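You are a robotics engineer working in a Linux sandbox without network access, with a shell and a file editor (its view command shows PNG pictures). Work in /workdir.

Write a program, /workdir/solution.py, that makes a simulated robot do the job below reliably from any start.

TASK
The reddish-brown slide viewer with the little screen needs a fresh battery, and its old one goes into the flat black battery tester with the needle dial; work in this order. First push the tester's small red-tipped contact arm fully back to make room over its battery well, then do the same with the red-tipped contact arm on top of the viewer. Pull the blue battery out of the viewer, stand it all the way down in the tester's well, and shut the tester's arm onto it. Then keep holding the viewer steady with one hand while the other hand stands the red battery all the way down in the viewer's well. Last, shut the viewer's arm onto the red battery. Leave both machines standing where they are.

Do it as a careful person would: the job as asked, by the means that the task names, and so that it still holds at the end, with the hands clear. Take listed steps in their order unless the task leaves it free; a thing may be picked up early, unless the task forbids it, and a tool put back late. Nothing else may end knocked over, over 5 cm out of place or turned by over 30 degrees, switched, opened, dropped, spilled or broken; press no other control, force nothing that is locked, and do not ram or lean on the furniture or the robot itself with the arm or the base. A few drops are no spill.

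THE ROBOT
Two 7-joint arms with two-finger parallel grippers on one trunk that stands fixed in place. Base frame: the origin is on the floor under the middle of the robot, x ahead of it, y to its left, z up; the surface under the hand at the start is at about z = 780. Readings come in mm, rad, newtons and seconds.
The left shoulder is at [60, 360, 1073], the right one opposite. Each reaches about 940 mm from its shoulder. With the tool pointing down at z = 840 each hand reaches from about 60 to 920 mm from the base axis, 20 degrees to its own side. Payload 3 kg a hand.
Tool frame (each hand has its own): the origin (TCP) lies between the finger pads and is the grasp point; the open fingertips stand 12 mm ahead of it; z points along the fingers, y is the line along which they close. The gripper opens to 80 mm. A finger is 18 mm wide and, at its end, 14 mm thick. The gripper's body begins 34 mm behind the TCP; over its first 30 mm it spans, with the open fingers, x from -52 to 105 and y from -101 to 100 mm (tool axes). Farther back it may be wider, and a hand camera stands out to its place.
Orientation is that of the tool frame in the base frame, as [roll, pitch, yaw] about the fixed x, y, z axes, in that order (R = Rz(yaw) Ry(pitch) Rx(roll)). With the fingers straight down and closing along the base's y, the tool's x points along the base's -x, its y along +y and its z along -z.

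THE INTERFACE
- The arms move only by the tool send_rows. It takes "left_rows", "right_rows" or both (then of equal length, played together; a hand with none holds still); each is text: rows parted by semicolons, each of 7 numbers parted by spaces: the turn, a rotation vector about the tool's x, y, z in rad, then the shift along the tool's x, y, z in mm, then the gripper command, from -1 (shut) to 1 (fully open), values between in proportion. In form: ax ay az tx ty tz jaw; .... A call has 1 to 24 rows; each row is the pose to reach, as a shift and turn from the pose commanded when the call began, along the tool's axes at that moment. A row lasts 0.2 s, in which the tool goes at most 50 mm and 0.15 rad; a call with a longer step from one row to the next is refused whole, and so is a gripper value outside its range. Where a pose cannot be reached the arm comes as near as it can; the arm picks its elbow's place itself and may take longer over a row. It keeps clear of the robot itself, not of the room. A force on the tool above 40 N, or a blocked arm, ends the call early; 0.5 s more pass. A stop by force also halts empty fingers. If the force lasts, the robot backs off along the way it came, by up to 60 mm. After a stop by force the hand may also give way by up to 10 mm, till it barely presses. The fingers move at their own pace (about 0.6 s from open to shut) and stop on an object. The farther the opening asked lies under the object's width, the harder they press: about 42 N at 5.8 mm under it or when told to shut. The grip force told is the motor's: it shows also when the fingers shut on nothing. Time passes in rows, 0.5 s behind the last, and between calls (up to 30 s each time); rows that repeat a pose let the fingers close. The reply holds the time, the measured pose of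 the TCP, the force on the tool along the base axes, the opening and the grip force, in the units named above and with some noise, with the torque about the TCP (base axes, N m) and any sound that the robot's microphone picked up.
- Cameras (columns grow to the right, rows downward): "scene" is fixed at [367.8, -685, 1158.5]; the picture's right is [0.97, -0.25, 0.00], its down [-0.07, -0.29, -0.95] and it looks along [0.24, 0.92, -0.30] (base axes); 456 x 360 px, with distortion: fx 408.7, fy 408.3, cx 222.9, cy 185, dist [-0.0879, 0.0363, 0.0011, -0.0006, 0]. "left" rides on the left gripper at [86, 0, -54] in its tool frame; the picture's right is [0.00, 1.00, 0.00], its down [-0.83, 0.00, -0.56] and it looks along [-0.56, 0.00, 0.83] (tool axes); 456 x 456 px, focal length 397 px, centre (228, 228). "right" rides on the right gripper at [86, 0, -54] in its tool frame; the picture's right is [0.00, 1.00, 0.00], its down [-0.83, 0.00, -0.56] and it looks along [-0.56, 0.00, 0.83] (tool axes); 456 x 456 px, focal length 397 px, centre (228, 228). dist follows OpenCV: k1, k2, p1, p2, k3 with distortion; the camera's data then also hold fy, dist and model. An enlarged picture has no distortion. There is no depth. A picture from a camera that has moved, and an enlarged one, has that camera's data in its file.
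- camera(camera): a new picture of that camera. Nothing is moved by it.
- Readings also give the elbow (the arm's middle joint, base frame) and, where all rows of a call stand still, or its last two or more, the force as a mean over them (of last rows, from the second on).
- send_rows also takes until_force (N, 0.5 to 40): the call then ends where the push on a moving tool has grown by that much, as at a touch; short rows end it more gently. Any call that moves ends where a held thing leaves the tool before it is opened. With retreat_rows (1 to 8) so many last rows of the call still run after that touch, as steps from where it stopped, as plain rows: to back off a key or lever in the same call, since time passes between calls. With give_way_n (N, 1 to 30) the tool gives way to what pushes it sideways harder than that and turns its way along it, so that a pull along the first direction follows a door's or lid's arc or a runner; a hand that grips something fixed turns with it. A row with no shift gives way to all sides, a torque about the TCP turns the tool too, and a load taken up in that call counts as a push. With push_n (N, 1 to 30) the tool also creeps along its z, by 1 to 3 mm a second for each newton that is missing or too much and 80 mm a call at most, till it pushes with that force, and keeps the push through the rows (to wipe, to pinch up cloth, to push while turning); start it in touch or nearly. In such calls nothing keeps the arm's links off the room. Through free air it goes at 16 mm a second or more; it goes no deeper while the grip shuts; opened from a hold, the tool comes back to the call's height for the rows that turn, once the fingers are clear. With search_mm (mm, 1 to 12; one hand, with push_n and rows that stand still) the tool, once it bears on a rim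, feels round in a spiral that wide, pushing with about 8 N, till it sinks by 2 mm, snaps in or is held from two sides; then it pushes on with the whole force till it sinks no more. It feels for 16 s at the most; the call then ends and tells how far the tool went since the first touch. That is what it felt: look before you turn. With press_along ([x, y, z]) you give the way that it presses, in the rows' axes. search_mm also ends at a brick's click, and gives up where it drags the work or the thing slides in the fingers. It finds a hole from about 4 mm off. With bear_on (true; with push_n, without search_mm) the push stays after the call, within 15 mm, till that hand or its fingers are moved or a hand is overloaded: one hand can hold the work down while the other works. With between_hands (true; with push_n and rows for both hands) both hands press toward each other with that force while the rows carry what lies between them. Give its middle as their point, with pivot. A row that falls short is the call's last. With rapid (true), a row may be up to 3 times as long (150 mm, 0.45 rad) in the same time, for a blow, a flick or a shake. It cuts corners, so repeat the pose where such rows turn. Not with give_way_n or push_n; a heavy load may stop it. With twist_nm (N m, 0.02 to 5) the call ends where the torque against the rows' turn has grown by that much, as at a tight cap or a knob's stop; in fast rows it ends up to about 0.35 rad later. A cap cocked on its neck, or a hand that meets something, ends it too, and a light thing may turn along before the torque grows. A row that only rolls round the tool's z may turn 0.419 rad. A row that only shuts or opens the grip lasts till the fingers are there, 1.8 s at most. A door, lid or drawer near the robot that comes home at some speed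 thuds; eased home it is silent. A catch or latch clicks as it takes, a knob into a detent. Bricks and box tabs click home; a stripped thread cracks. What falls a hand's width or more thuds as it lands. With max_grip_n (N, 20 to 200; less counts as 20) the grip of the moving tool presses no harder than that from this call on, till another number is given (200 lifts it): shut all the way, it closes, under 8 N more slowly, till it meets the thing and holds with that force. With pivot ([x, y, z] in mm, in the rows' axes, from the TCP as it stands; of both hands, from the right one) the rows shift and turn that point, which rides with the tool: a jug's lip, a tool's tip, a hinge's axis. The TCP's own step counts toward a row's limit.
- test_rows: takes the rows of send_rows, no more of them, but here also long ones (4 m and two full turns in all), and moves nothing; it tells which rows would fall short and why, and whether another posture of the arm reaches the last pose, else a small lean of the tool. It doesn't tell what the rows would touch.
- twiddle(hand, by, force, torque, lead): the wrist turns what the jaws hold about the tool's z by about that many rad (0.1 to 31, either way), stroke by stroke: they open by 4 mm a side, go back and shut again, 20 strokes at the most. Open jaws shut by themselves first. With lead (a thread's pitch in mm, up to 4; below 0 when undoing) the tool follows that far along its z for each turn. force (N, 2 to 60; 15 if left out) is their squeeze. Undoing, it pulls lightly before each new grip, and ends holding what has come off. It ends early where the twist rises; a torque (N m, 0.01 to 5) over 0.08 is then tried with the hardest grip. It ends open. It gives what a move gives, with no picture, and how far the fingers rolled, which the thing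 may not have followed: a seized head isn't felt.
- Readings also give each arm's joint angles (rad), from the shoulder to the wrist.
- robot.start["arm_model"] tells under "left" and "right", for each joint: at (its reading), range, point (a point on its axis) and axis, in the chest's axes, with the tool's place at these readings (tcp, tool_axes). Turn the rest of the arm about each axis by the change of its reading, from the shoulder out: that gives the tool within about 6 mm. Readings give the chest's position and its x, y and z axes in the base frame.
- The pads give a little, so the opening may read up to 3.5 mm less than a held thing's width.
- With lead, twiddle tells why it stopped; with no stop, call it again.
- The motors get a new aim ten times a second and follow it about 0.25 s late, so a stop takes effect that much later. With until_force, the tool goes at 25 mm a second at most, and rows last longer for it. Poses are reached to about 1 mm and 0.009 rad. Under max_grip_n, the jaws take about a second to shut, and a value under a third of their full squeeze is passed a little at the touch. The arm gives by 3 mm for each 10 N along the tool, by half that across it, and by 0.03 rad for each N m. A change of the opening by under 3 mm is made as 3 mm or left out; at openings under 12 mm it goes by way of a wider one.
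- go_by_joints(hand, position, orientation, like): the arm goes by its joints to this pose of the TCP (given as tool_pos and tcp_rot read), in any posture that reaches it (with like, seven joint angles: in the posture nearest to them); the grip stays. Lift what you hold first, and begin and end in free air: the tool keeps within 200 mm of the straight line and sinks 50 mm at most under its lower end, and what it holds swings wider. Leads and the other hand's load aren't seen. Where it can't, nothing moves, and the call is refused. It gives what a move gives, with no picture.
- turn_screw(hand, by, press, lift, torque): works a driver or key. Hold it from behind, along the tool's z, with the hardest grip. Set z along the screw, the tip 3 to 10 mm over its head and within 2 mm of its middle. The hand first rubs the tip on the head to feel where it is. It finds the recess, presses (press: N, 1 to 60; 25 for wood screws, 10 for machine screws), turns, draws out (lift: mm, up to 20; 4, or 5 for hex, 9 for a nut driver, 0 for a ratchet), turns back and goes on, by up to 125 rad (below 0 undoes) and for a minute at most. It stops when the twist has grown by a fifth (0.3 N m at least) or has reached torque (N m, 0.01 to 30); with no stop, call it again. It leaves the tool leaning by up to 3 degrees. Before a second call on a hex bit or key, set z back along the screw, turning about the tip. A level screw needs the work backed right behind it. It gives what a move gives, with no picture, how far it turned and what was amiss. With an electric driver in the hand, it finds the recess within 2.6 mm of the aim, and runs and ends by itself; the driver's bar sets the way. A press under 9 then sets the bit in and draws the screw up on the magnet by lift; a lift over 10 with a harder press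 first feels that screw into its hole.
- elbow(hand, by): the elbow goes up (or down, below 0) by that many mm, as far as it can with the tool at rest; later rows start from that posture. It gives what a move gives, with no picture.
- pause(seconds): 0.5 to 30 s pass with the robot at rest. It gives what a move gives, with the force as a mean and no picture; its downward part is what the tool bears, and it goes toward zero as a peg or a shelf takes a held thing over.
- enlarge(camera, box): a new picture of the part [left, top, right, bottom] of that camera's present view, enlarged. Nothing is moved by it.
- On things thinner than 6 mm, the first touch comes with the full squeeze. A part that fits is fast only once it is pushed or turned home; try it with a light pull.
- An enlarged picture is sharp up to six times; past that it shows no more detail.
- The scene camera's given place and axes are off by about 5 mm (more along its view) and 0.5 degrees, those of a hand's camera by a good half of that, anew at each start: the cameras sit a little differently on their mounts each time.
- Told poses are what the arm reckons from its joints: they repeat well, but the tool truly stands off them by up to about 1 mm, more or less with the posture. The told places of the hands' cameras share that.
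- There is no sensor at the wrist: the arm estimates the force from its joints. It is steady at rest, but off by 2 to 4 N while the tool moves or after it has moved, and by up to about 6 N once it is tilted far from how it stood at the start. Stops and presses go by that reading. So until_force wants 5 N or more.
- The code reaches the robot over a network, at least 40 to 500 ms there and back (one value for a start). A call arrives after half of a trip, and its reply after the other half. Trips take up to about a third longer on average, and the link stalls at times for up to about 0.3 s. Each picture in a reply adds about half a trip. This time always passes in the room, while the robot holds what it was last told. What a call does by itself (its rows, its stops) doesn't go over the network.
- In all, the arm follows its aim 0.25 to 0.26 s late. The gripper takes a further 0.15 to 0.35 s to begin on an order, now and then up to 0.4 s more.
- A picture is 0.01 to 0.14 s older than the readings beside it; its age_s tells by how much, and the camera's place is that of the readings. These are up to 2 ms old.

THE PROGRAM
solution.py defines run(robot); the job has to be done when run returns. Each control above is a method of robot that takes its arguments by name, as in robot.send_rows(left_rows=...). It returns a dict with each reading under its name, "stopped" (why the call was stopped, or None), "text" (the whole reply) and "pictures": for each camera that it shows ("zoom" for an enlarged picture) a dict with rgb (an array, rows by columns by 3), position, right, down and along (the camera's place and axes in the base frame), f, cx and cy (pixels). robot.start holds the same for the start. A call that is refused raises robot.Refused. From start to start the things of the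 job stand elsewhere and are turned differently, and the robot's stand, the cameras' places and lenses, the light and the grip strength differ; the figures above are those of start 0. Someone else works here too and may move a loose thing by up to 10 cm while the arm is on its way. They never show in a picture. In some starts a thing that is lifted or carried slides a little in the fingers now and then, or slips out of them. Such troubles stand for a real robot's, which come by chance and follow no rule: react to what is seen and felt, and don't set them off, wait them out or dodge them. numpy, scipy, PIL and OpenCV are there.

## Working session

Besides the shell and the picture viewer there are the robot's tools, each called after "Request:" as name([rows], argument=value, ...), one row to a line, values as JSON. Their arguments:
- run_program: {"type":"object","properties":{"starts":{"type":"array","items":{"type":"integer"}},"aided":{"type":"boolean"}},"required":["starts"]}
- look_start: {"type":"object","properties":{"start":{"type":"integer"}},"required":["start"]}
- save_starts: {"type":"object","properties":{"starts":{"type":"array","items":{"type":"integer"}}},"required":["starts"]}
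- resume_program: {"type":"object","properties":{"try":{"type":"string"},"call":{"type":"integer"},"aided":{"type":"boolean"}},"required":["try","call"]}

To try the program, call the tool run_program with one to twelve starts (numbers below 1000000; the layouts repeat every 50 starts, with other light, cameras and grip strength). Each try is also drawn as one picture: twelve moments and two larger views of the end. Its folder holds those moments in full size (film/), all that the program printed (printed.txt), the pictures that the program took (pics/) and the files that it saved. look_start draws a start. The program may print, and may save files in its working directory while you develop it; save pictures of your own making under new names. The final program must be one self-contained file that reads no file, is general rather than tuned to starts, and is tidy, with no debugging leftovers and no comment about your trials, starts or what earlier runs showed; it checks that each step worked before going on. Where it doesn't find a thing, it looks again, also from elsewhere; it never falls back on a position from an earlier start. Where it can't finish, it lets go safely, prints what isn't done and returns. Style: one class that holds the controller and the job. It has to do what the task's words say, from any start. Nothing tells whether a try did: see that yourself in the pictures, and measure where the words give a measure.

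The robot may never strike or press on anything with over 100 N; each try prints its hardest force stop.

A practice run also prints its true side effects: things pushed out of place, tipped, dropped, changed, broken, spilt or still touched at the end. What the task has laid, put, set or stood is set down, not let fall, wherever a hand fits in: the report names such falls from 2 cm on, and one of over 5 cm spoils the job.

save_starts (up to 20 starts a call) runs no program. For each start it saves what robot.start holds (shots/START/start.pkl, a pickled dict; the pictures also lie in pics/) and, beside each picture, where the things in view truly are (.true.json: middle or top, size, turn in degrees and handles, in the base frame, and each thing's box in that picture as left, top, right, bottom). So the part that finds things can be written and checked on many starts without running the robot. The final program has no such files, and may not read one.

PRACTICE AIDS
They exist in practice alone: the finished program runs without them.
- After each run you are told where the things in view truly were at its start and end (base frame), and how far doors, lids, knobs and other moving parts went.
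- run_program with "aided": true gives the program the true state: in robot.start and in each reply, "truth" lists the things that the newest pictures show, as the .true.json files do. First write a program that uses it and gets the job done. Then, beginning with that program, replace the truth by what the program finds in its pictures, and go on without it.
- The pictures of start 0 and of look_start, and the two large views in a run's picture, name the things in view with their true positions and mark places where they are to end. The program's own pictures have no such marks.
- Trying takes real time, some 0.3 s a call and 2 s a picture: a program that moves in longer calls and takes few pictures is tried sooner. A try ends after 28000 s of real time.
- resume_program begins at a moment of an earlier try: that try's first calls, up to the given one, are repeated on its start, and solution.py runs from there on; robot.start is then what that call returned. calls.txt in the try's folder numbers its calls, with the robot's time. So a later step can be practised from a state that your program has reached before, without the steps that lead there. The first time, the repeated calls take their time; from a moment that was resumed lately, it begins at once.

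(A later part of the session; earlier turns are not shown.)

```bash
cd /workdir; sed -n 481,900p solution.py
```

```text
            if -foot @ axis < GRIP_HEIGHT - 4:
                return []
            lean = np.arctan2(axis[0], -axis[2])
            grips = np.array([(lean, np.pi), (-lean, 0)])
        grips = np.tile(grips, (90 * effort // len(grips), 1))
        lean, spin = grips.T
        skew = self.random.uniform(-0.44, 0.44, len(grips))
        turns = axes @ attitude(skew - np.pi / 2, lean, spin)
        places = origin + FLOOR[name] * UP - (turns @ foot if carrier else grip_offset(turns))
        costs = 25 * skew ** 2 + 8 * np.abs(lean - 0.25) + 2 * (spin == 0)
        ways = [way for hand in ([carrier] if carrier else HANDS) for way in self.feasible(
            hand, turns, from_above(places), costs, lambda owner, part: owner == name and part != "control",
            0.15 * effort ** 0.7, CELL_GAP, grip=grips)]
        return self.nearby(ways) if carrier else ways

    def ways_to_pick(self, colour, effort):
        """Ways to grip a loose battery so that it can be stood up, else laid down or at least moved to free room."""
        pose = self.loose[colour]
        foot, axis = cell_ends(pose)

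        def touched(owner, part):
            return owner in (colour, "table")

        if not lies(pose):
            grips = np.tile(GRIPS if axis[2] > 0 else np.vstack([GRIPS[:4], *[TIPPING_GRIPS] * 3]), (40 * effort, 1))
            turns = attitude(self.random.uniform(0, 2 * np.pi, len(grips)), *grips.T)
            places = pose[:3] - CELL_LENGTH / 2 * UP - grip_offset(turns)
            costs = 50.0 * (axis[2] < 0) * (grips[:, 0] < TIPPING_GRIPS[:, 0].min())
            gaps = self.random.choice([40, 56], len(grips))
        else:
            skew, lean, spin, along, costs = np.vstack([self.random.uniform(low, high, (count * effort, 5))
                                                        for low, high, count in LYING_GRIPS]).T
            grips = np.c_[lean, np.pi * np.round(spin)]
            turns, places = attitude(pose[3] + skew, *grips.T), foot + np.outer(along, axis) + 4 * UP
            costs = costs + 30 * np.sin(2 * skew) ** 2 + 15 * np.abs(skew)
            askew = np.abs(skew) + self.random.uniform(0, 0.3, len(skew))
            gaps = np.array([40, 56, 72])[np.digitize(askew, (0.2, 0.75))]
        sightlines = np.linspace(pose[:3], places + turns @ CAMERA_PLACE, 7, axis=1)[:, 1:]
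        costs, ways = costs + 6 * (gaps == 40) + 25 * (self.room_gaps(sightlines, np.zeros(6), touched) < 8), []
        for gap in np.unique(gaps):
            mine = gaps == gap
            ways += [dict(way, gap=gap) for hand in HANDS for way in self.feasible(
                hand, turns[mine], from_above(places[mine]), costs[mine], touched, 0.1 * effort, gap, grip=grips[mine])]
        return ways

    def ways_to_set_down(self, hand):
        """Ways to put the carried battery on a free patch of the table, as near upright as the grip allows."""
        foot, axis = self.carried[hand]
        x, y, heading = self.random.uniform((450, -250, 0), (620, 250, 2 * np.pi), (1000, 3)).T
        crosswise, lean = abs(axis[1]) > 0.5, np.arctan2(axis[0], -axis[2])
        tilts = self.random.choice([np.pi / 2] if crosswise else [0, np.pi / 2, np.pi], len(x))
        turns = attitude(heading, 0 if crosswise else lean - np.copysign(tilts, lean), np.pi)
        spots = np.c_[x, y, TABLE + rest_height(tilts)]
        room = self.room_gaps(spots[:, None], np.zeros(1), lambda owner, part: owner == "table")
        costs = 0.02 * np.abs(y) + 0.3 * np.maximum(120 - room, 0) + 32 * tilts + 8 * (turns @ axis)[:, 0]
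        paths = from_above(spots - turns @ (foot + axis * CELL_LENGTH / 2))
        return cheapest(self.nearby(self.feasible(hand, turns, paths, costs, lambda owner, part: owner == "table",
                                                  0.15, 72, tilt=tilts)))

    def pair_up(self, name, ways_for):
        """The best of the ways together with a hold of the other hand that leaves it room, or (None, None)."""
        best, chosen = np.inf, (None, None)
        for effort in (1, 5):
            holds = {}
            for way in cheapest(ways_for(effort)):
                if way["cost"] >= best:
                    break
                hand = OTHER[way["hand"]]
                if hand not in holds:
                    holds[hand] = self.ways_to_hold(name, hand, effort) + [self.holding] * self.holds(hand, name)
                options = [hold for hold in holds[hand] if hold["cost"] + way["cost"] < best]
                if not options:
                    continue
                centres, radii = np.stack([hold["balls"][-1] for hold in options]), options[0]["radii"]
                near = np.flatnonzero(ball_gaps(centres[:, ::4], radii[::4], way["balls"][-1], way["radii"]) > 8)
                for i, gap in zip(near, ball_gaps(centres[near], radii, way["balls"], way["radii"])):
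                    cost = way["cost"] + options[i]["cost"] + max(28 - gap, 0)
                    if gap > 8 and cost < best:
                        best, chosen = cost, (way, options[i])
            if best < 22:
                break
        return chosen

    # ---------------------------------------------------------------- moving

    def tool(self, hand):
        return (np.array(self.state[hand + "_tool_pos"], float),
                Rotation.from_euler("xyz", self.state[hand + "_tcp_rot"]).as_matrix())

    def joints(self, hand):
        return np.array(self.state[hand + "_joint angles"], float)

    def carrier(self):
        return next((hand for hand in HANDS if self.carried[hand]), None)

    def holds(self, hand, name=None):
        """Whether the hand bears on a machine, or on the one named."""
        return bool(self.holding) and self.holding["hand"] == hand and name in (None, self.holding["name"])

    def settle_aim(self, hand, reply, place, turn):
        """Keep track of the commanded pose, from which the next rows count. True if the hand got there."""
        self.state = reply
        for side in HANDS:
            if reply[side + "_gripper_width"] < 1.5 * CELL_RADIUS:
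                self.carried[side] = None
        reached, axes = self.tool(hand)
        twist = Rotation.from_matrix(axes.T @ turn).magnitude()
        arrived = not reply["stopped"] and np.linalg.norm(reached - place) < 2.5 and twist < 0.03
        self.aim[hand] = (place, turn) if arrived else (reached, axes)
        return arrived

    def follow(self, hand, places, step=40.0, jaw=None, linger=0, **options):
        """Move through the places in straight lines, at most step mm a row. True if the hand got there."""
        start, turn = self.aim[hand]
        self.jaw[hand] = self.jaw[hand] if jaw is None else jaw
        points = [start]
        for place, most in zip(places, np.resize(step, len(places))):
            count = max(1, int(np.ceil(np.linalg.norm(place - points[-1]) / most)))
            points += list(np.linspace(points[-1], place, count + 1)[1:])
        points = points[1:] + [points[-1]] * linger
        for first in range(0, len(points), 24):
            start, axes = self.aim[hand]
            part = points[first:first + 24]
            twist = Rotation.from_matrix(axes.T @ turn).as_rotvec()
            rows = ";".join(" ".join(f"{value:.4f}" for value in (*twist, *((point - start) @ axes), self.jaw[hand]))
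                            for point in part)
            arrived = self.settle_aim(hand, self.robot.send_rows(**{hand + "_rows": rows}, **options), part[-1], turn)
            if self.state["stopped"]:
                return False
        return arrived

    def rise(self, hand, height):
        """Take the tool straight up to a height, slowly at first."""
        place = self.aim[hand][0]
        lift = max(height - place[2], 0)
        return self.follow(hand, place + np.outer([0.4, 1], UP) * lift, step=[9, 25])

    def set_jaw(self, hand, gap):
        if self.jaw[hand] != gap / 40 - 1:
            self.follow(hand, [], jaw=gap / 40 - 1, linger=1)

    def gaps(self, hand, postures):
        """For each posture, the gap to the room and the gap to the other arm."""
        centres, radii = self.present_balls(hand, postures)
        return np.c_[self.room_gaps(centres, radii), ball_gaps(centres, radii, *self.present_balls(OTHER[hand]))]

    def lifted(self, hand, joints, lifts):
        """The postures with the tool so much higher."""
        _, _, places, turns = self.forward(hand, joints)
        return self.reach(hand, places + np.outer(lifts, UP), turns, joints)[0]

    def route(self, hand, goal):
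        """Postures to pass on a free way to the goal posture, or None: straight there, in an arch, or round about."""
        ends = np.array([self.joints(hand), goal])
        end_gaps = self.gaps(hand, ends)
        if end_gaps[1].min() < 1:
            return None

        def free_part(a, b):
            postures = np.linspace(a, b, 3 + int(np.abs(b - a).max() / 0.05))
            from_ends = np.abs(postures[:, None] - ends).max(2)[..., None]
            wanted = np.minimum(28, (end_gaps - 3 + 25 * from_ends).min(1))
            free = np.r_[True, (self.gaps(hand, postures) > wanted).all(1)[1:], False]
            return postures[free.argmin() - 1], free[:-1].all()

        arches = ([ends[0], *self.lifted(hand, ends, [lift, lift]), goal] for lift in (0, 40, 80, 130))
        passed = next((arch for arch in arches if all(free_part(a, b)[1] for a, b in zip(arch, arch[1:]))), None)
        passed, stops = passed or self.detour(hand, ends, free_part), []
        while len(passed) > 1:
            last = next(i for i in range(len(passed) - 1, 0, -1) if i == 1 or free_part(passed[0], passed[i])[1])
            passed = passed[last:]
            stops.append(passed[0])
        return stops or None

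    def detour(self, hand, ends, free_part):
        """Postures that join the two ends, if any are found; a random tree grows from each till they meet."""
        chain, trees = self.chain[hand], ([[ends[0]]], [[ends[1]]])

        def grow(tree, target):
            branch = min(tree, key=lambda branch: np.linalg.norm(branch[-1] - target))
            posture, arrived = free_part(branch[-1], target)
            if arrived or np.abs(posture - branch[-1]).max() > 0:
                tree.append(branch + [posture])
            return arrived

        for turn in range(500):
            near, far = trees[turn % 2], trees[1 - turn % 2]
            tip = near[self.random.integers(len(near))][-1]
            target = tip + self.random.uniform(0, 0.6) * (self.rest[hand] - tip) + self.random.normal(0, 0.15, 7)
            grow(near, np.clip(target, chain["low"], chain["high"]))
            if grow(far, near[-1][-1]):
                return trees[0][-1] + trees[1][-1][::-1]
        return []

    def hop(self, hand, goal, pose=None):
        """Go to the posture straight in joint space; by halves if the tool would stray or the robot refuses."""
        start = self.joints(hand)
        _, _, places, turns = self.forward(hand, np.linspace(start, goal, 11))
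        stray = np.linalg.norm(places - np.linspace(places[0], places[-1], 11), axis=1).max()
        if stray < 170 and places[:, 2].min() > places[[0, -1], 2].min() - 35:
            place, turn = pose or (places[-1], turns[-1])
            try:
                reply = self.robot.go_by_joints(hand=hand, position=place.tolist(), like=goal.tolist(),
                                                orientation=Rotation.from_matrix(turn).as_euler("xyz").tolist())
                return self.settle_aim(hand, reply, place, turn)
            except self.robot.Refused:
                if np.abs(goal - start).max() < 0.5:
                    return False
        return self.hop(hand, (start + goal) / 2) and self.hop(hand, goal, pose)

    def go(self, hand, goal, pose=None):
        stops = self.route(hand, goal)
        return stops is not None and all(self.hop(hand, stop) for stop in stops[:-1]) and self.hop(hand, goal, pose)

    def park(self, hand):
        """Take the arm to its own side, the other one first if that one bars the way."""
        if np.abs(self.joints(hand) - self.rest[hand]).max() < 0.2 or self.go(hand, self.rest[hand]):
            return True
        other = OTHER[hand]
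        return not self.holds(other) and self.go(other, self.rest[other]) and self.go(hand, self.rest[hand])

    def take_up(self, way):
        """Bring the hand to the start of a way; an idle other arm that is near or in the way is sent aside."""
        hand, other, pose = way["hand"], OTHER[way["hand"]], (way["path"][0], way["turn"])
        gap = ball_gaps(way["balls"], way["radii"], *self.present_balls(other)).min()
        if self.holds(other):
            return self.go(hand, way["joints"], pose)
        if self.carried[other]:
            roomy = gap > 6
        else:
            roomy = min(gap, self.gaps(hand, np.linspace(self.joints(hand), way["joints"], 10))[1:, 1].min()) > 30
        return roomy and self.go(hand, way["joints"], pose) or self.park(other) and self.go(hand, way["joints"], pose)

    def hold(self, way):
        """Press one hand's fingertips on a machine's top and leave them bearing on it."""
        hand, name = way["hand"], way["name"]
        self.set_jaw(hand, 0)
        spot = way["path"][-1] - self.machine[name][:3]
        if not (self.take_up(way) and self.check_machine(self.view(hand), name)):
            return False
        spot = spot + self.machine[name][:3]
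        self.holding = dict(way, cost=0)
        self.follow(hand, [spot + 20 * UP], step=30)
        self.follow(hand, [spot + 5 * UP, spot - 5 * UP], step=[5, 1.5], until_force=7)
        if abs(self.tool(hand)[0][2] - spot[2]) > 3.5:
            return False
        self.follow(hand, [], linger=4, push_n=HOLD_FORCE, bear_on=True, press_along=(-way["turn"][2]).tolist())
        self.holding["balls"] = self.present_balls(hand)[0]
        return self.still_held()

    def still_held(self):
        return bool(self.holding) and self.state[self.holding["hand"] + "_wrist_force"][2] > 0.4 * HOLD_FORCE

    def let_go(self):
        """Lift the hand that bears on a machine, as far as the other arm leaves room."""
        if self.holding:
            hand, self.holding = self.holding["hand"], None
            self.aim[hand], lifts = self.tool(hand), np.array([20, 30, 40, 50])
            gaps = self.gaps(hand, self.lifted(hand, np.tile(self.joints(hand), (4, 1)), lifts))[:, 1]
            self.rise(hand, self.aim[hand][0][2] + lifts[np.argmax(np.minimum(gaps, 12) + lifts / 100)])

    # ---------------------------------------------------------------- seeing

    def view(self, hand):
        """A picture of the hand's camera, with the camera's told place and the arms that may be in its way."""
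        picture = self.robot.camera(camera=hand)["pictures"][hand]
        rgb, place = picture["rgb"].astype("f4"), np.array(picture["position"])
        balls = [self.balls(side, self.joints(side)[None], self.state[side + "_gripper_width"]) for side in HANDS]
        centres, radii = np.vstack([b[0][0] for b in balls]), np.hstack([b[1] for b in balls])
        apart = (np.linalg.norm(centres - place, axis=1) > radii) & (radii > 5)
        return dict(hand=hand, rgb=rgb, logs=np.log(rgb + 10), place=place, centres=centres[apart], radii=radii[apart],
                    boxes=self.hand_boxes("left") + self.hand_boxes("right"),
                    axes=np.stack([picture[key] for key in ("right", "down", "along")], 1),
                    f=picture["f"], middle=np.array([picture["cx"], picture["cy"]]) - 0.5)

    def eye(self, view, mount=None):
        """The camera's place and axes, corrected by how it sits on its mount."""
        mount = self.mount[view["hand"]] if mount is None else mount
        return view["place"] + view["axes"] @ mount[:3], view["axes"] @ Rotation.from_rotvec(mount[3:]).as_matrix()

    def pixels(self, view, points, mount=None):
        place, axes = self.eye(view, mount)
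        local = (points - place) @ axes
        return view["middle"] + view["f"] * local[..., :2] / np.maximum(local[..., 2:], 1)

    def in_sight(self, view, points, own):
        """Which points lie in the picture with nothing before them; own names the boxes that they belong to."""
        rays = self.eye(view)[0] - points
        clear = (np.abs(self.pixels(view, points) - view["middle"]) < view["middle"] - 5).all(1)
        for owner, part, origin, axes, low, high in view["boxes"] + self.boxes():
            if not own(owner, part):
                bounds = (np.array([low, high])[:, None] - (points - origin) @ axes) / (rays @ axes + 1e-9)
                clear &= np.minimum(bounds.max(0).min(1), 1) < np.maximum(bounds.min(0).max(1), 0.01)
        offsets = view["centres"] - points[:, None]
        nearest = np.clip(offsets @ rays[..., None] / (rays * rays).sum(1)[:, None, None], 0, 1) * rays[:, None]
        return clear & (np.linalg.norm(offsets - nearest, axis=2) > 0.9 * view["radii"]).all(1)

    def scan(self, view, figure, guesses, shifts, width):
        """The guesses, best first, each shifted so that its figure lies on edges to within width mm."""
        width = max(1.2, width * view["f"] / np.linalg.norm(guesses[0][:3] - view["place"]))
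        soft, scores = cv2.GaussianBlur(view["logs"], (0, 0), 0.6 * width), []
        for guess in guesses:
            lines = figure(guess)
            middles, lefts = across(self.pixels(view, lines[:, :2] + shifts[:, None, None]))
            rise = sample(soft, middles + width * lefts) - sample(soft, middles - width * lefts)
            scores.append(np.tanh((rise * lines[:, 2]).sum(-1) / 0.5).mean(1))
        order = np.argsort(-np.max(scores, 1))
        return [np.r_[guesses[i][:3] + shifts[scores[i].argmax()], guesses[i][3:]] for i in order]

    def match(self, view, lines, reach):
        """For each stroke the nearest clear edge within reach pixels: its pixel, normal, trust and greatest trust."""
        ends = self.pixels(view, lines[:, :2])
        middles, lefts = across(ends)
        steps = np.arange(-reach - 2, reach + 2.1, 0.5)
        rgb = sum(sample(view["rgb"], (k * ends[:, :1] + (1 - k) * ends[:, 1:]) + steps[:, None] * lefts[:, None])
                  for k in (0.25, 0.5, 0.75)) / 3
        signal = (rgb / (rgb.mean(1, keepdims=True) + 10) * lines[:, None, 2]).sum(-1)
        rise = 6 * gaussian_filter1d(signal, 1.8, order=1, mode="nearest")
        before, at, after = rise[:, :-2], rise[:, 1:-1], rise[:, 2:]
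        merit = np.tanh(at / 0.3) * ((at >= before) & (at > after)) * np.exp(-(steps[1:-1] / reach) ** 2 / 2)
        rows, best = np.arange(len(lines)), merit.argmax(1)
        before, at, after = before[rows, best], at[rows, best], after[rows, best]
        offsets = steps[best + 1] + np.clip(0.25 * (after - before) / (2 * at - before - after + 1e-9), -0.5, 0.5)
        worth = np.clip(np.linalg.norm(ends[:, 1] - ends[:, 0], axis=1) / 2.5, 0, 1)
        trust = worth * np.clip((at - 0.08) / 0.15, 0, 1) * (merit.max(1) > 0)
        return middles + offsets[:, None] * lefts, lefts, trust, worth

    def refine(self, view, figure, pose, prior, spread, own):
        """Fit a figure to the picture's edges. Gives its pose, how much of it shows and the share that fits."""
        shown = self.in_sight(view, figure(pose)[:, :2].mean(1), own)
        if not shown.any():
            return dict(UNSEEN, pose=pose)
        scale = view["f"] / np.linalg.norm(pose[:3] - view["place"])

        def misfits(pose, mount=None):
            return ((self.pixels(view, figure(pose)[shown, :2].mean(1), mount) - targets) * lefts).sum(1)

        for reach in (2.0 + 1.5 * scale, 2.0 + 0.5 * scale, 2.0):
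            targets, lefts, trust, worth = self.match(view, figure(pose)[shown], round(reach))
            pose = solve(misfits, trust, pose, prior, np.array(spread, float), reach / 2)
        good = trust * (np.abs(misfits(pose)) < 0.7 + 0.15 * scale)
        return dict(pose=pose, shown=worth.sum(), share=good.sum() / max(worth.sum(), 1),
                    misfits=misfits, trust=good, mask=shown)

    def sight_machine(self, view, name, near, slack=0.6):
        """Fit the marks on a machine's top to the picture, near a pose; at_well counts the well's fitting strokes."""
        coarse, fine = top_figure(name, 6), top_figure(name, 3)
        guesses = near + np.outer(np.linspace(-0.1, 0.1, 7), [0, 0, 0, 1])
        stride = 1.35 + slack / 4
        pose = self.scan(view, lambda pose: placed(coarse, pose[:3], about_z(pose[3])), guesses,
                         stride * combinations(range(-6, 7), range(-6, 7), [0]), 0.85 * stride)[0]
        known, self.machine = self.machine, dict(self.machine, **{name: pose})
        fit = self.refine(view, lambda pose: placed(fine, pose[:3], about_z(pose[3])), pose,
                          np.r_[near[:2], TABLE, near[3]], (4, 4, slack, 0.06),
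                          lambda owner, part: (owner, part) == (name, "body"))
        self.machine = known
        return dict(fit, at_well=fit["shown"] and fit["trust"] @ (fine[fit["mask"], 0, 0] > -20))

    def level(self, view, height):
        """A grid over the table at some height, the picture's colours there, and which of them it shows."""
        xs, ys = np.arange(300, 900, GRID), np.arange(-600, 520, GRID)
        grid = combinations(xs, ys, [TABLE + height]).reshape(len(xs), len(ys), 3)
        pixels = self.pixels(view, grid)
        inside = (np.abs(pixels - view["middle"]) < view["middle"]).all(-1)
        return grid, sample(view["logs"], pixels), inside

    def seek_machine(self, view, name):
        """The best fit of a machine anywhere in the picture and turned any way."""
        grid, logs, inside = self.level(view, TOP[name])
        if not inside.any():
            return UNSEEN
        logs = (logs - np.median(logs[inside], axis=0)) * inside[..., None]
        slopes = np.array(np.gradient(cv2.GaussianBlur(logs.mean(-1), (0, 0), 0.8)), "f4")
        slopes /= np.hypot(*slopes) + 0.08
        middle, yaws, scores = np.array([-35, -22, TOP[name]]), np.radians(np.arange(-180, 180, 4)), []
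        marks = placed(top_figure(name, 2), -middle, np.eye(3))
        for yaw in yaws:
            lines = placed(marks, 0, about_z(yaw))
            middles, rights = across(lines[:, :2, :2] / GRID)
            kernel = np.zeros((71, 71, 2), "f4")
            np.add.at(kernel, tuple(np.rint(middles + 35).astype(int).T), -rights * lines[:, 2, :1])
            scores.append(sum(cv2.filter2D(slopes[k], -1, kernel[..., k]) for k in (0, 1)))
        scores, fits = np.array(scores) * (cv2.GaussianBlur(logs @ PAINT[name], (0, 0), 2) > 0.25), []
        for _ in range(4):
            turn, row, column = np.unravel_index(scores.argmax(), scores.shape)
            scores[:, max(row - 4, 0):row + 5, max(column - 4, 0):column + 5] = -np.inf
            pose = np.r_[grid[row, column] - about_z(yaws[turn]) @ middle, yaws[turn]]
            fits.append(self.sight_machine(view, name, pose, 4))
        fits = [fit for fit in fits if fit["at_well"] > 8]
        return max(fits, key=lambda fit: fit["share"] * min(fit["shown"], 40), default=UNSEEN)

    def fit_mount(self, hand, name, fits):
        """Find how the camera sits on its mount from fits of one machine in pictures from all round."""
        def misfits(values):
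            return np.concatenate([fit["misfits"](np.r_[values[:2], TABLE, values[2]], values[3:]) for fit in fits])

        prior = np.r_[fits[0]["pose"][[0, 1, 3]], np.zeros(6)]
        values, spread = prior, np.array([10, 10, 0.1, 3, 3, 4, 0.006, 0.006, 0.006])
        for tolerance in (50, 3, 1):
            values = solve(misfits, np.concatenate([fit["trust"] for fit in fits]), values, prior, spread, tolerance)
        self.machine[name], self.mount[hand] = np.r_[values[:2], TABLE, values[2]], values[3:]

    def sight_arm(self, view, name):
        """Fit the red tip of a machine's contact arm to the picture; the pose's last value is the arm's angle."""
        origin, axes = self.frame(name)

        def corners(pose):
            return pose[:3] + TIP_CORNERS @ arm_axes(pose[3]) @ axes.T

        def outline(pose):
            hull = cv2.convexHull(self.pixels(view, corners(pose)).astype("f4"), clockwise=True, returnPoints=False)
            return np.append(hull, hull[0])

        guesses = [np.r_[origin + axes @ hinge(name), angle] for angle in np.radians(np.arange(-2, 104, 1.5))]
        pose = self.scan(view, lambda pose: strokes(corners(pose)[outline(pose)], TINT["red"], 2), guesses,
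                         np.zeros((1, 3)), 0.7)[0]
        lines = strokes(TIP_CORNERS[outline(pose)], TINT["red"], 2)
        fit = self.refine(view, lambda pose: placed(lines, pose[:3], axes @ arm_axes(pose[3]).T), pose, pose,
                          (0.1, 0.1, 0.1, 0.1), lambda owner, part: (owner, part) == (name, "arm"))
        tips = self.pixels(view, np.array([corners(fit["pose"] + [0, 0, 0, turn]).mean(0) for turn in (0, 0.05)]))
```

```bash
cd /workdir; sed -n 901,1326p solution.py
```

```text
        return dict(fit, telling=np.linalg.norm(tips[1] - tips[0]))

    def sight_cell(self, view, colour, guesses, shifts, spread, owner=None, tries=1):
        """Fit a battery to the picture, starting from the likeliest of the guesses and shifts."""
        eye = self.eye(view)[0]

        def figure(pose):
            return cell_figure(colour, pose, eye)

        def own(whose, part):
            return part == "cell" and whose in (colour, owner)

        poses = self.scan(view, figure, guesses, shifts, 1.2)[:tries]
        return max((self.refine(view, figure, pose, pose, spread, own) for pose in poses), key=lambda fit: fit["share"])

    def sight_loose(self, view, colour, near):
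        """Fit a battery that lies close to a pose, or stands there on either end."""
        steps, lying = np.arange(-12, 12.1, 1.5), lies(near)
        guesses = near + np.outer(np.linspace(-0.3, 0.3, 7), [0, 0, 0, 1, 0]) if lying else [near, upended(near)]
        return self.sight_cell(view, colour, guesses, combinations(steps, steps, [0]), (4, 4, 0.5, 0.1 * lying, 0),
                               tries=2)

    def sight_in_well(self, view, colour, name):
        steps = np.arange(-2, 2.1, 1)
        return self.sight_cell(view, colour, [cell_pose(self.frame(name)[0] + FLOOR[name] * UP, UP)],
                               combinations(steps, steps, [0]), (1, 1, 0.5, 0, 0), name)

    def sight_load(self, view, colour):
        """Fit the battery in the camera's own hand, where it may have slid and turned, or be upside down."""
        tcp, turn = self.tool(view["hand"])
        foot, axis = np.array(self.carried[view["hand"]]) @ turn.T
        ahead = np.cross(turn[:, 1], UP)
        heading, tilt, guesses = np.arctan2(ahead[1], ahead[0]), np.arctan2(axis @ ahead, axis[2]), []
        for angle in np.linspace(-0.5, 0.5, 21):
            middle = Rotation.from_rotvec(angle * turn[:, 1]).apply(foot + axis * CELL_LENGTH / 2)
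            guesses.append(np.r_[tcp + middle, heading, tilt + angle])
        steps, axes = np.arange(-2, 2.1, 1), [ahead, UP, turn[:, 1]]
        shifts = combinations(steps, steps, steps) @ axes
        kept = self.sight_cell(view, colour, guesses[10:11], shifts, (1, 1, 1, 0, 0.001), view["hand"])
        shifts = combinations(np.arange(-9, 9.1, 1.2), np.arange(-12, 6.1, 1.5), steps[1:-1]) @ axes
        guesses.append(upended(guesses[10]))
        slid = self.sight_cell(view, colour, guesses, shifts, (3, 3, 3, 0, 0.1), view["hand"], tries=8)
        return slid if (slid["share"] - kept["share"]) * slid["shown"] > 6 else kept

    def support(self, place):
        """The height above the table of what lies beneath a place."""
        for name in self.machine:
            origin, axes = self.frame(name)
            local = ((place - origin) @ axes)[:2]
            if (local > BODY[name][0][:2]).all() and (local < BODY[name][1][:2]).all():
                return TOP[name]
        return 0.0

    def patches(self, view, tint, height, count):
        """The places at some height where small patches stand out most by a tint."""
        grid, logs, inside = self.level(view, height)
        raised = cv2.morphologyEx(cv2.GaussianBlur(logs @ tint, (0, 0), 1), cv2.MORPH_TOPHAT, np.ones((19, 19)))
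        amount, spots = cv2.GaussianBlur(np.clip(raised - 0.1, 0, 0.5), (0, 0), 2.5) * inside, []
        while amount.max() > 0.04 and len(spots) < count:
            spots.append(grid.reshape(-1, 3)[amount.argmax()])
            amount[np.linalg.norm(grid - spots[-1], axis=-1) < 28] = 0
        return spots

    def vividness(self, view, colour, pose):
        """By how much the near side of a battery's label outdoes its silver top in the colour's tint."""
        foot, axis = cell_ends(pose)
        near = np.cross(axis, np.cross(self.eye(view)[0] - foot, axis))
        label = foot + CELL_RADIUS * near / np.linalg.norm(near) + np.outer(np.arange(8, 34, 2), axis)
        top = foot + GRIP_HEIGHT * axis * (axis[2] > -0.5)
        tints = sample(view["logs"], self.pixels(view, np.vstack([label, top]))) @ TINT[colour]
        return np.percentile(tints[:-1], 70) - tints[-1]

    def seek_cell(self, view, colour):
        """The best fit of a battery that stands or lies anywhere on the table or on a machine."""
        eye, fits = self.eye(view)[0], []
        shifts = combinations(range(-15, 16, 2), range(-15, 16, 2), [0])
        labels, caps = self.patches(view, TINT[colour], 18, 8), self.patches(view, SILVER, CAP, 8)
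        for number, spot in enumerate(labels + caps):
            for height in (0, *TOP.values()):
                x, y, z = spot + (eye - spot) * height / (eye - spot)[2]
                if self.support(np.array([x, y, z])) == height:
                    standing = [np.array([x, y, TABLE + height + CELL_LENGTH / 2, 0, tilt]) for tilt in (0, np.pi)]
                    lying = [np.array([x, y, TABLE + height + CELL_RADIUS, heading, np.pi / 2])
                             for heading in np.radians(np.arange(0, 360, 12))]
                    fits += [self.sight_cell(view, colour, guesses, shifts, (4, 4, 1.5, turn, 0))
                             for guesses, turn in ((standing, 0), (lying, 0.1))[:1 + (number < len(labels))]]
        fits = [fit for fit in fits if self.vividness(view, colour, fit["pose"]) > VIVID[colour]]
        return max(fits, key=lambda fit: fit["share"] * min(fit["shown"], 35), default=UNSEEN)

    # ---------------------------------------------------------------- looking

    def face(self, name, lean, hands=HANDS, sector=ALL_ROUND):
        """Point a hand and its camera at a machine from a sector of the machine's frame. Gives the hand, or None."""
        origin, axes = self.frame(name)
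        heading, extra = self.random.uniform((sector[0], -0.4), (sector[1], 0.4), (100, 2)).T
        turns = axes @ attitude(heading, lean + extra, 0)
        places = origin + axes @ [-25, -8, TOP[name]] - 130 * turns[:, :, 2]
        ways = [way for hand in hands for way in self.feasible(
            hand, turns, places[:, None], 25 * np.abs(extra), lambda owner, part: False, 0.1, 80)]
        return next((way["hand"] for way in cheapest(self.nearby(ways))[:4] if self.take_up(way)), None)

    def overlook(self, hand, x, y):
        """Hold the hand's camera high above a place on the table, looking straight down."""
        swivel = np.linspace(-1.5, 1.5, 7)
        turns = attitude(np.pi + swivel, CAMERA_TILT, np.pi)
        places = np.array([x, y, TABLE + 480]) - turns @ CAMERA_PLACE
        ways = self.feasible(hand, turns, places[:, None], 18 * np.abs(swivel), lambda owner, part: False, 0, 80)
        return any(self.take_up(way) for way in ways[:2])

    def looks(self):
        """Pictures from where the hands are, from over each open and empty well, and from high above the table."""
        self.let_go()
        yield from map(self.view, HANDS)
        for name in list(self.machine):
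            hand = self.is_open(name) and not self.loaded[name] and self.face(name, 0.2)
            if hand:
                yield self.view(hand)
        for hand, x, y in LOOKOUTS:
            if self.overlook(hand, x, y):
                yield self.view(hand)

    def find_machines(self, *names):
        missing = list(names)
        for view in self.looks():
            for name in missing.copy():
                fit = self.seek_machine(view, name)
                if trusted(fit, 40, 0.75):
                    self.machine[name] = np.r_[fit["pose"][:2], TABLE, fit["pose"][3]]
                    missing.remove(name)
            if not missing:
                return
        raise RuntimeError(f"the {missing[0]} is nowhere to be seen")

    def find_cell(self, colour):
        for view in self.looks():
            for name in self.machine:
                if self.is_open(name) and not self.loaded[name] and self.in_well(view, colour, name):
                    self.loaded[name] = colour
                    return
            fit = self.seek_cell(view, colour)
            if trusted(fit, 30, 0.62):
                self.loose[colour] = fit["pose"]
                return
        raise RuntimeError(f"the {colour} battery is nowhere to be seen")

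    def calibrate(self, hand):
        """Roll the hand above a machine and work out from three pictures how its camera is mounted."""
        low, high = self.chain[hand]["low"][6], self.chain[hand]["high"][6]
        for name in ("tester", "tester", "viewer", "viewer"):
            if self.face(name, 0, [hand]):
                posture, fits = self.joints(hand), []
                rolls = (low + high) / 2 + np.array([-1.9, 0, 1.9])
                for roll in rolls if posture[6] < rolls[1] else rolls[::-1]:
                    way = np.r_[posture[:6], roll]
                    if self.go(hand, way) or self.park(OTHER[hand]) and self.go(hand, way):
                        fits.append(self.sight_machine(self.view(hand), name, self.machine[name], 4))
                if sum(trusted(fit, 40) for fit in fits) == 3:
                    return self.fit_mount(hand, name, fits)
                self.find_machines(name)
        raise RuntimeError(f"the {hand} camera gets no clear view of either machine")

    def check_machine(self, view, name):
        """Correct the machine's pose by the picture. False if it has moved so that plans have to be made anew."""
        known = self.machine[name]
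        way = self.eye(view)[0] - known[:3] - TOP[name] * UP
        if way[2] < 0.45 * np.linalg.norm(way):
            return True
        fit = self.sight_machine(view, name, known)
        if fit["shown"] < 20:
            return True
        if not trusted(fit, 20):
            self.find_machines(name)
            return False
        self.machine[name] = fit["pose"]
        return np.linalg.norm(fit["pose"][:2] - known[:2]) < 8 and abs(fit["pose"][3] - known[3]) < 0.08

    def check_arm(self, hand, name):
        """Read the contact arm's angle from a picture that shows it well, from one side after another if need be."""
        for sector in (None, *ARM_SECTORS):
            if sector:
                self.let_go()
                hand = self.face(name, 0.5, sector=sector) or hand
            view = self.view(hand)
            if self.check_machine(view, name):
                fit = self.sight_arm(view, name)
                if trusted(fit, 10, 0.45) and fit["telling"] > 2.5:
                    self.angle[name] = fit["pose"][3]
                    return
        raise RuntimeError(f"the {name}'s contact arm can't be made out")

    def check_load(self, view, colour, tilt=0.05):
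        """Correct the carried battery's place in the hand by the picture. True if it is there and upright."""
        hand = view["hand"]
        if not self.carried[hand]:
            return False
        fit = self.sight_load(view, colour)
        tcp, turn = self.tool(hand)
        if trusted(fit, 35, 0.45):
            foot, axis = cell_ends(fit["pose"])
            self.carried[hand] = ((foot - tcp) @ turn, axis @ turn)
        return turn[2] @ self.carried[hand][1] > np.cos(tilt)

    def in_well(self, view, colour, name):
        return trusted(self.sight_in_well(view, colour, name), 12, 0.45)

    def is_open(self, name):
        return self.angle[name] > ARM_OPEN - 0.028

    def is_shut(self, name):
        return self.angle[name] < ARM_SHUT + 0.04

    # ---------------------------------------------------------------- the job

    def engage(self, name, ways_for, gap, steady=True):
        """Bring a hand to the start of one of the ways, with the other one holding the machine steady, or None."""
        if not (steady and self.still_held()):
            self.let_go()
        way, hold = self.pair_up(name, ways_for) if steady else (next(iter(cheapest(ways_for(2))), None), None)
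        if hold is not self.holding:
            self.let_go()
        if way and self.carried[way["hand"]] and hold is not self.holding:
            self.take_up(way)
            if not self.carrier():
                return None
        if way and (hold is self.holding or self.hold(hold)):
            if not self.carried[way["hand"]]:
                self.set_jaw(way["hand"], gap)
            if np.linalg.norm(self.joints(way["hand"]) - way["joints"]) < 0.05 or self.take_up(way):
                return way
        self.let_go()
        return None

    def swing(self, name, opening):
        """Push the machine's contact arm fully back, or shut it onto the battery, harder with each attempt."""
        presses = 0
        for _ in range(8):
            way = self.engage(name, lambda effort: self.ways_to_swing(name, opening, effort), 0)
            if not (way and self.check_machine(self.view(way["hand"]), name)):
                continue
            hand, (origin, axes) = way["hand"], self.frame(name)
            path = origin + (self.opening_path if opening else self.shutting_path)(name, axes.T @ way["turn"]) @ axes.T
            onward = axes @ (arm_axes(ARM_OPEN)[2] if opening else -UP)
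            depth, force = (1 + 2 * presses, 8) if opening else (8 + 3 * presses, 14 + 7 * presses)
            if self.follow(hand, path[1:-1], step=[30, 6] + [9] * 8):
                self.follow(hand, [path[-1] + depth * onward], step=2, until_force=force)
                presses = min(presses + 1, 2)
            back = self.aim[hand][0] - 10 * onward
            self.follow(hand, [back, back + (20 if opening else 40) * UP - 25 * way["turn"][:, 2]], step=[10, 30])
            self.angle[name] = ARM_OPEN if opening else ARM_SHUT
            self.check_arm(hand, name)
            if (self.is_open if opening else self.is_shut)(name):
                self.angle[name] = ARM_OPEN if opening else ARM_SHUT
                return
        raise RuntimeError(f"the {name}'s contact arm would not {'open' if opening else 'shut'}")

    def grasp(self, hand, pose, height):
        """Close the fingers on the battery at a pose and lift it to a height."""
        self.set_jaw(hand, 0)
        (tcp, turn), width = self.tool(hand), self.state[hand + "_gripper_width"]
        if width > 1.5 * CELL_RADIUS:
            squared = np.array([1, 0, 1] if width < 3 * CELL_RADIUS else [0, 1, 0]) * (cell_ends(pose)[1] @ turn)
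            axis = squared / np.linalg.norm(squared)
            self.carried[hand] = ((pose[:3] - tcp) @ turn * [1, 0, 1] - axis * CELL_LENGTH / 2, axis)
        if not self.rise(hand, height):
            self.rise(hand, height)

    def release(self, hand, gap, height):
        self.carried[hand] = None
        self.set_jaw(hand, gap)
        self.rise(hand, height)

    def pull(self, source, name):
        """Take the battery out of one machine's well, with a grip that suits the named machine too."""
        onward = self.ways_at_well(name, 2)
        way = self.engage(source, lambda effort: favour(self.ways_at_well(source, effort), onward), CELL_GAP)
        if way and self.check_machine(self.view(way["hand"]), source):
            hand, foot = way["hand"], self.frame(source)[0] + FLOOR[source] * UP
            place = foot - grip_offset(way["turn"])
            self.follow(hand, [place + 70 * UP, place + 30 * UP], step=25)
            if self.follow(hand, [place], step=5, until_force=10):
                self.grasp(hand, cell_pose(foot, UP), way["path"][0, 2])
            else:
                self.rise(hand, way["path"][0, 2])
            self.loaded[source] = None

    def pick(self, colour, name):
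        """Take up a loose battery, with a grip that suits the named machine, watching it on the way down."""
        self.let_go()
        pose, ways = self.loose[colour], self.ways_to_pick(colour, 1) or self.ways_to_pick(colour, 4)
        if pose[4] < 1:
            goal, _ = self.pair_up(name, lambda effort: favour(self.ways_at_well(name, effort), ways))
            ways = favour(ways, [goal] if goal else [])
        if not ways:
            self.loose.pop(colour)
            return
        way = cheapest(ways)[0]
        hand, height = way["hand"], way["path"][0, 2]
        self.set_jaw(hand, way["gap"])
        if not self.take_up(way):
            return
        for above in (32, 0) if lies(pose) else (32, 0, 0):
            fit = self.sight_loose(self.view(hand), colour, self.loose[colour])
            if not trusted(fit, 20, 0.4):
                self.loose.pop(colour)
                break
            self.loose[colour], moved = fit["pose"], fit["pose"] - pose
            if np.linalg.norm(moved[:3]) > 12 or np.abs(moved[3:]).max() > 0.15:
                break
            if not self.follow(hand, [way["path"][-1] + moved[:3] + above * UP], step=5, until_force=10):
                break
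        else:
            return self.grasp(hand, self.loose.pop(colour), height)
        self.rise(hand, height)

    def set_down(self, hand, colour):
        """Put the carried battery on a free patch of the table."""
        self.let_go()
        for _ in range(5):
            way = next(iter(self.ways_to_set_down(hand)), None) if self.carried[hand] else None
            if not (way and self.take_up(way) and self.carried[hand]):
                continue
            if way["tilt"] or self.check_load(self.view(hand), colour, 0.12):
                (place, turn), (foot, axis) = self.aim[hand], self.carried[hand]
                pose, rest = cell_pose(place + turn @ foot, turn @ axis), TABLE + rest_height(way["tilt"])
                self.follow(hand, place + np.outer(rest - pose[2] + [8, -5], UP), step=[5, 2], until_force=7)
                self.loose[colour] = np.r_[pose[:2], rest, pose[3], way["tilt"]]
                return self.release(hand, self.state[hand + "_gripper_width"] + 22, place[2])

    def lower(self, hand, colour, name):
        """Stand the carried battery all the way down in the well beneath it and let go; on the rim, try aside."""
        height, depth = self.aim[hand][0][2], TOP[name] - FLOOR[name]

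        def seat():
            origin, axes = self.frame(name)
            foot, axis = self.carried[hand]
            return origin + axes @ nudge + (FLOOR[name] + 10) * UP - self.aim[hand][1] @ (foot + 10 * axis)

        for nudge in NUDGES:
            view = self.view(hand)
            if not (self.check_machine(view, name) and self.check_load(view, colour)):
                return False
            place = seat()
            above = self.follow(hand, place + np.outer([78, depth + 6], UP), step=5, until_force=8)
            if above and self.check_load(self.view(hand), colour) and (name == "tester" or self.still_held()):
                if np.linalg.norm(seat() - place) > 1.2:
                    place = seat()
                self.follow(hand, place + np.outer([depth + 4, depth - 4, 4, -4], UP), step=[3, 2, 5, 2], until_force=7)
                if self.carried[hand] and self.tool(hand)[0][2] < place[2] + 6:
                    self.release(hand, CELL_GAP, height)
                    return True
            self.rise(hand, height)
            if not above or name == "viewer" and not self.still_held():
                return False
        return False

    def insert(self, hand, colour, name):
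        """Stand the carried battery in the machine's well; if that fails, on the table, to be gripped afresh."""
        for _ in range(4):
            if not self.carried[hand]:
                return False
            way = self.engage(name, lambda effort: self.ways_at_well(name, effort), 0, name == "viewer")
            if way and self.lower(hand, colour, name):
                view, self.loaded[name] = self.view(hand), colour
                if not (self.check_machine(view, name) and self.in_well(view, colour, name)):
                    self.loaded[name] = None
                    self.find_cell(colour)
                return self.loaded[name] == colour
        self.set_down(hand, colour)
        if not self.carrier():
            self.check_arm(hand, name)
            if not self.is_open(name):
                self.swing(name, True)
        return False

    def bring(self, colour, name):
        """Get a battery from wherever it is into the machine's well."""
        for _ in range(30):
            source = next((source for source in self.loaded if self.loaded[source] == colour), None)
            if self.carrier():
                if self.insert(self.carrier(), colour, name):
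                    return
            elif source:
                self.pull(source, name)
            elif colour in self.loose:
                self.pick(colour, name)
            else:
                self.find_cell(colour)
        raise RuntimeError(f"the {colour} battery would not go into the {name}")

    def survey(self):
        self.find_machines("viewer", "tester")
        self.find_cell("red")
        for hand in HANDS:
            self.calibrate(hand)
        for _ in range(3):
            hand = self.face("viewer", 0)
            if hand and self.check_machine(self.view(hand), "viewer"):
                break

    def stand_clear(self, colour):
        """Put down what is still carried and take both hands away."""
        self.let_go()
        if self.carrier():
            self.set_down(self.carrier(), colour)
        for hand in sorted(HANDS, key=lambda hand: -self.tool(hand)[0][2]):
            self.park(hand)

    def work(self):
        steps = [("find the machines and the red battery", self.survey),
                 ("push the tester's contact arm back", lambda: self.swing("tester", True)),
                 ("push the viewer's contact arm back", lambda: self.swing("viewer", True)),
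                 ("move the blue battery into the tester", lambda: self.bring("blue", "tester")),
                 ("shut the tester's contact arm", lambda: self.swing("tester", False)),
                 ("stand the red battery in the viewer", lambda: self.bring("red", "viewer")),
                 ("shut the viewer's contact arm", lambda: self.swing("viewer", False))]
        try:
            while steps:
                steps[0][1]()
                steps.pop(0)
        except (RuntimeError, self.robot.Refused) as trouble:
            print(f"Stopped: {trouble}. Not done: {'; '.join(words for words, _ in steps)}.")
        self.stand_clear("red" if self.loaded["tester"] else "blue")


def run(robot):
    BatterySwap(robot).work()
```

```bash
cd /workdir; cmp solution.py dev/solution_037.py && echo "same as run 037"; grep -nE "truth|pickle|open\(|imread|imwrite" solution.py | grep -v is_open; ls runs | sed 's/.*start//' | sort -n | uniq | tr '\n' ' '
```

```text
same as run 037
0 1 2 3 4 5 6 7 8 9 10 15 16 20 22 23 24 25 39 40 41 42 43 44 45 46 47 48 49 53 54 55 56 57 58 59 61 62 63 64 65 66 67 68 69 70 71 72 73 74 75 76 77 78 79 80 81 82 83 84 85 86 87 88 89 90 92 93 94 97 98 100 101 102 105 110 111 112 118 119 120 122 124 127 128 130 131 135 137 139 227 233 240 241 242 243 244 245 246 247 248 249 300 301 302 303 304 305 306 307 308 309 310 311 352 355 362 363 364 365 366 367 402 405 418 419 420 421 422 423 424 425 426 428 
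```

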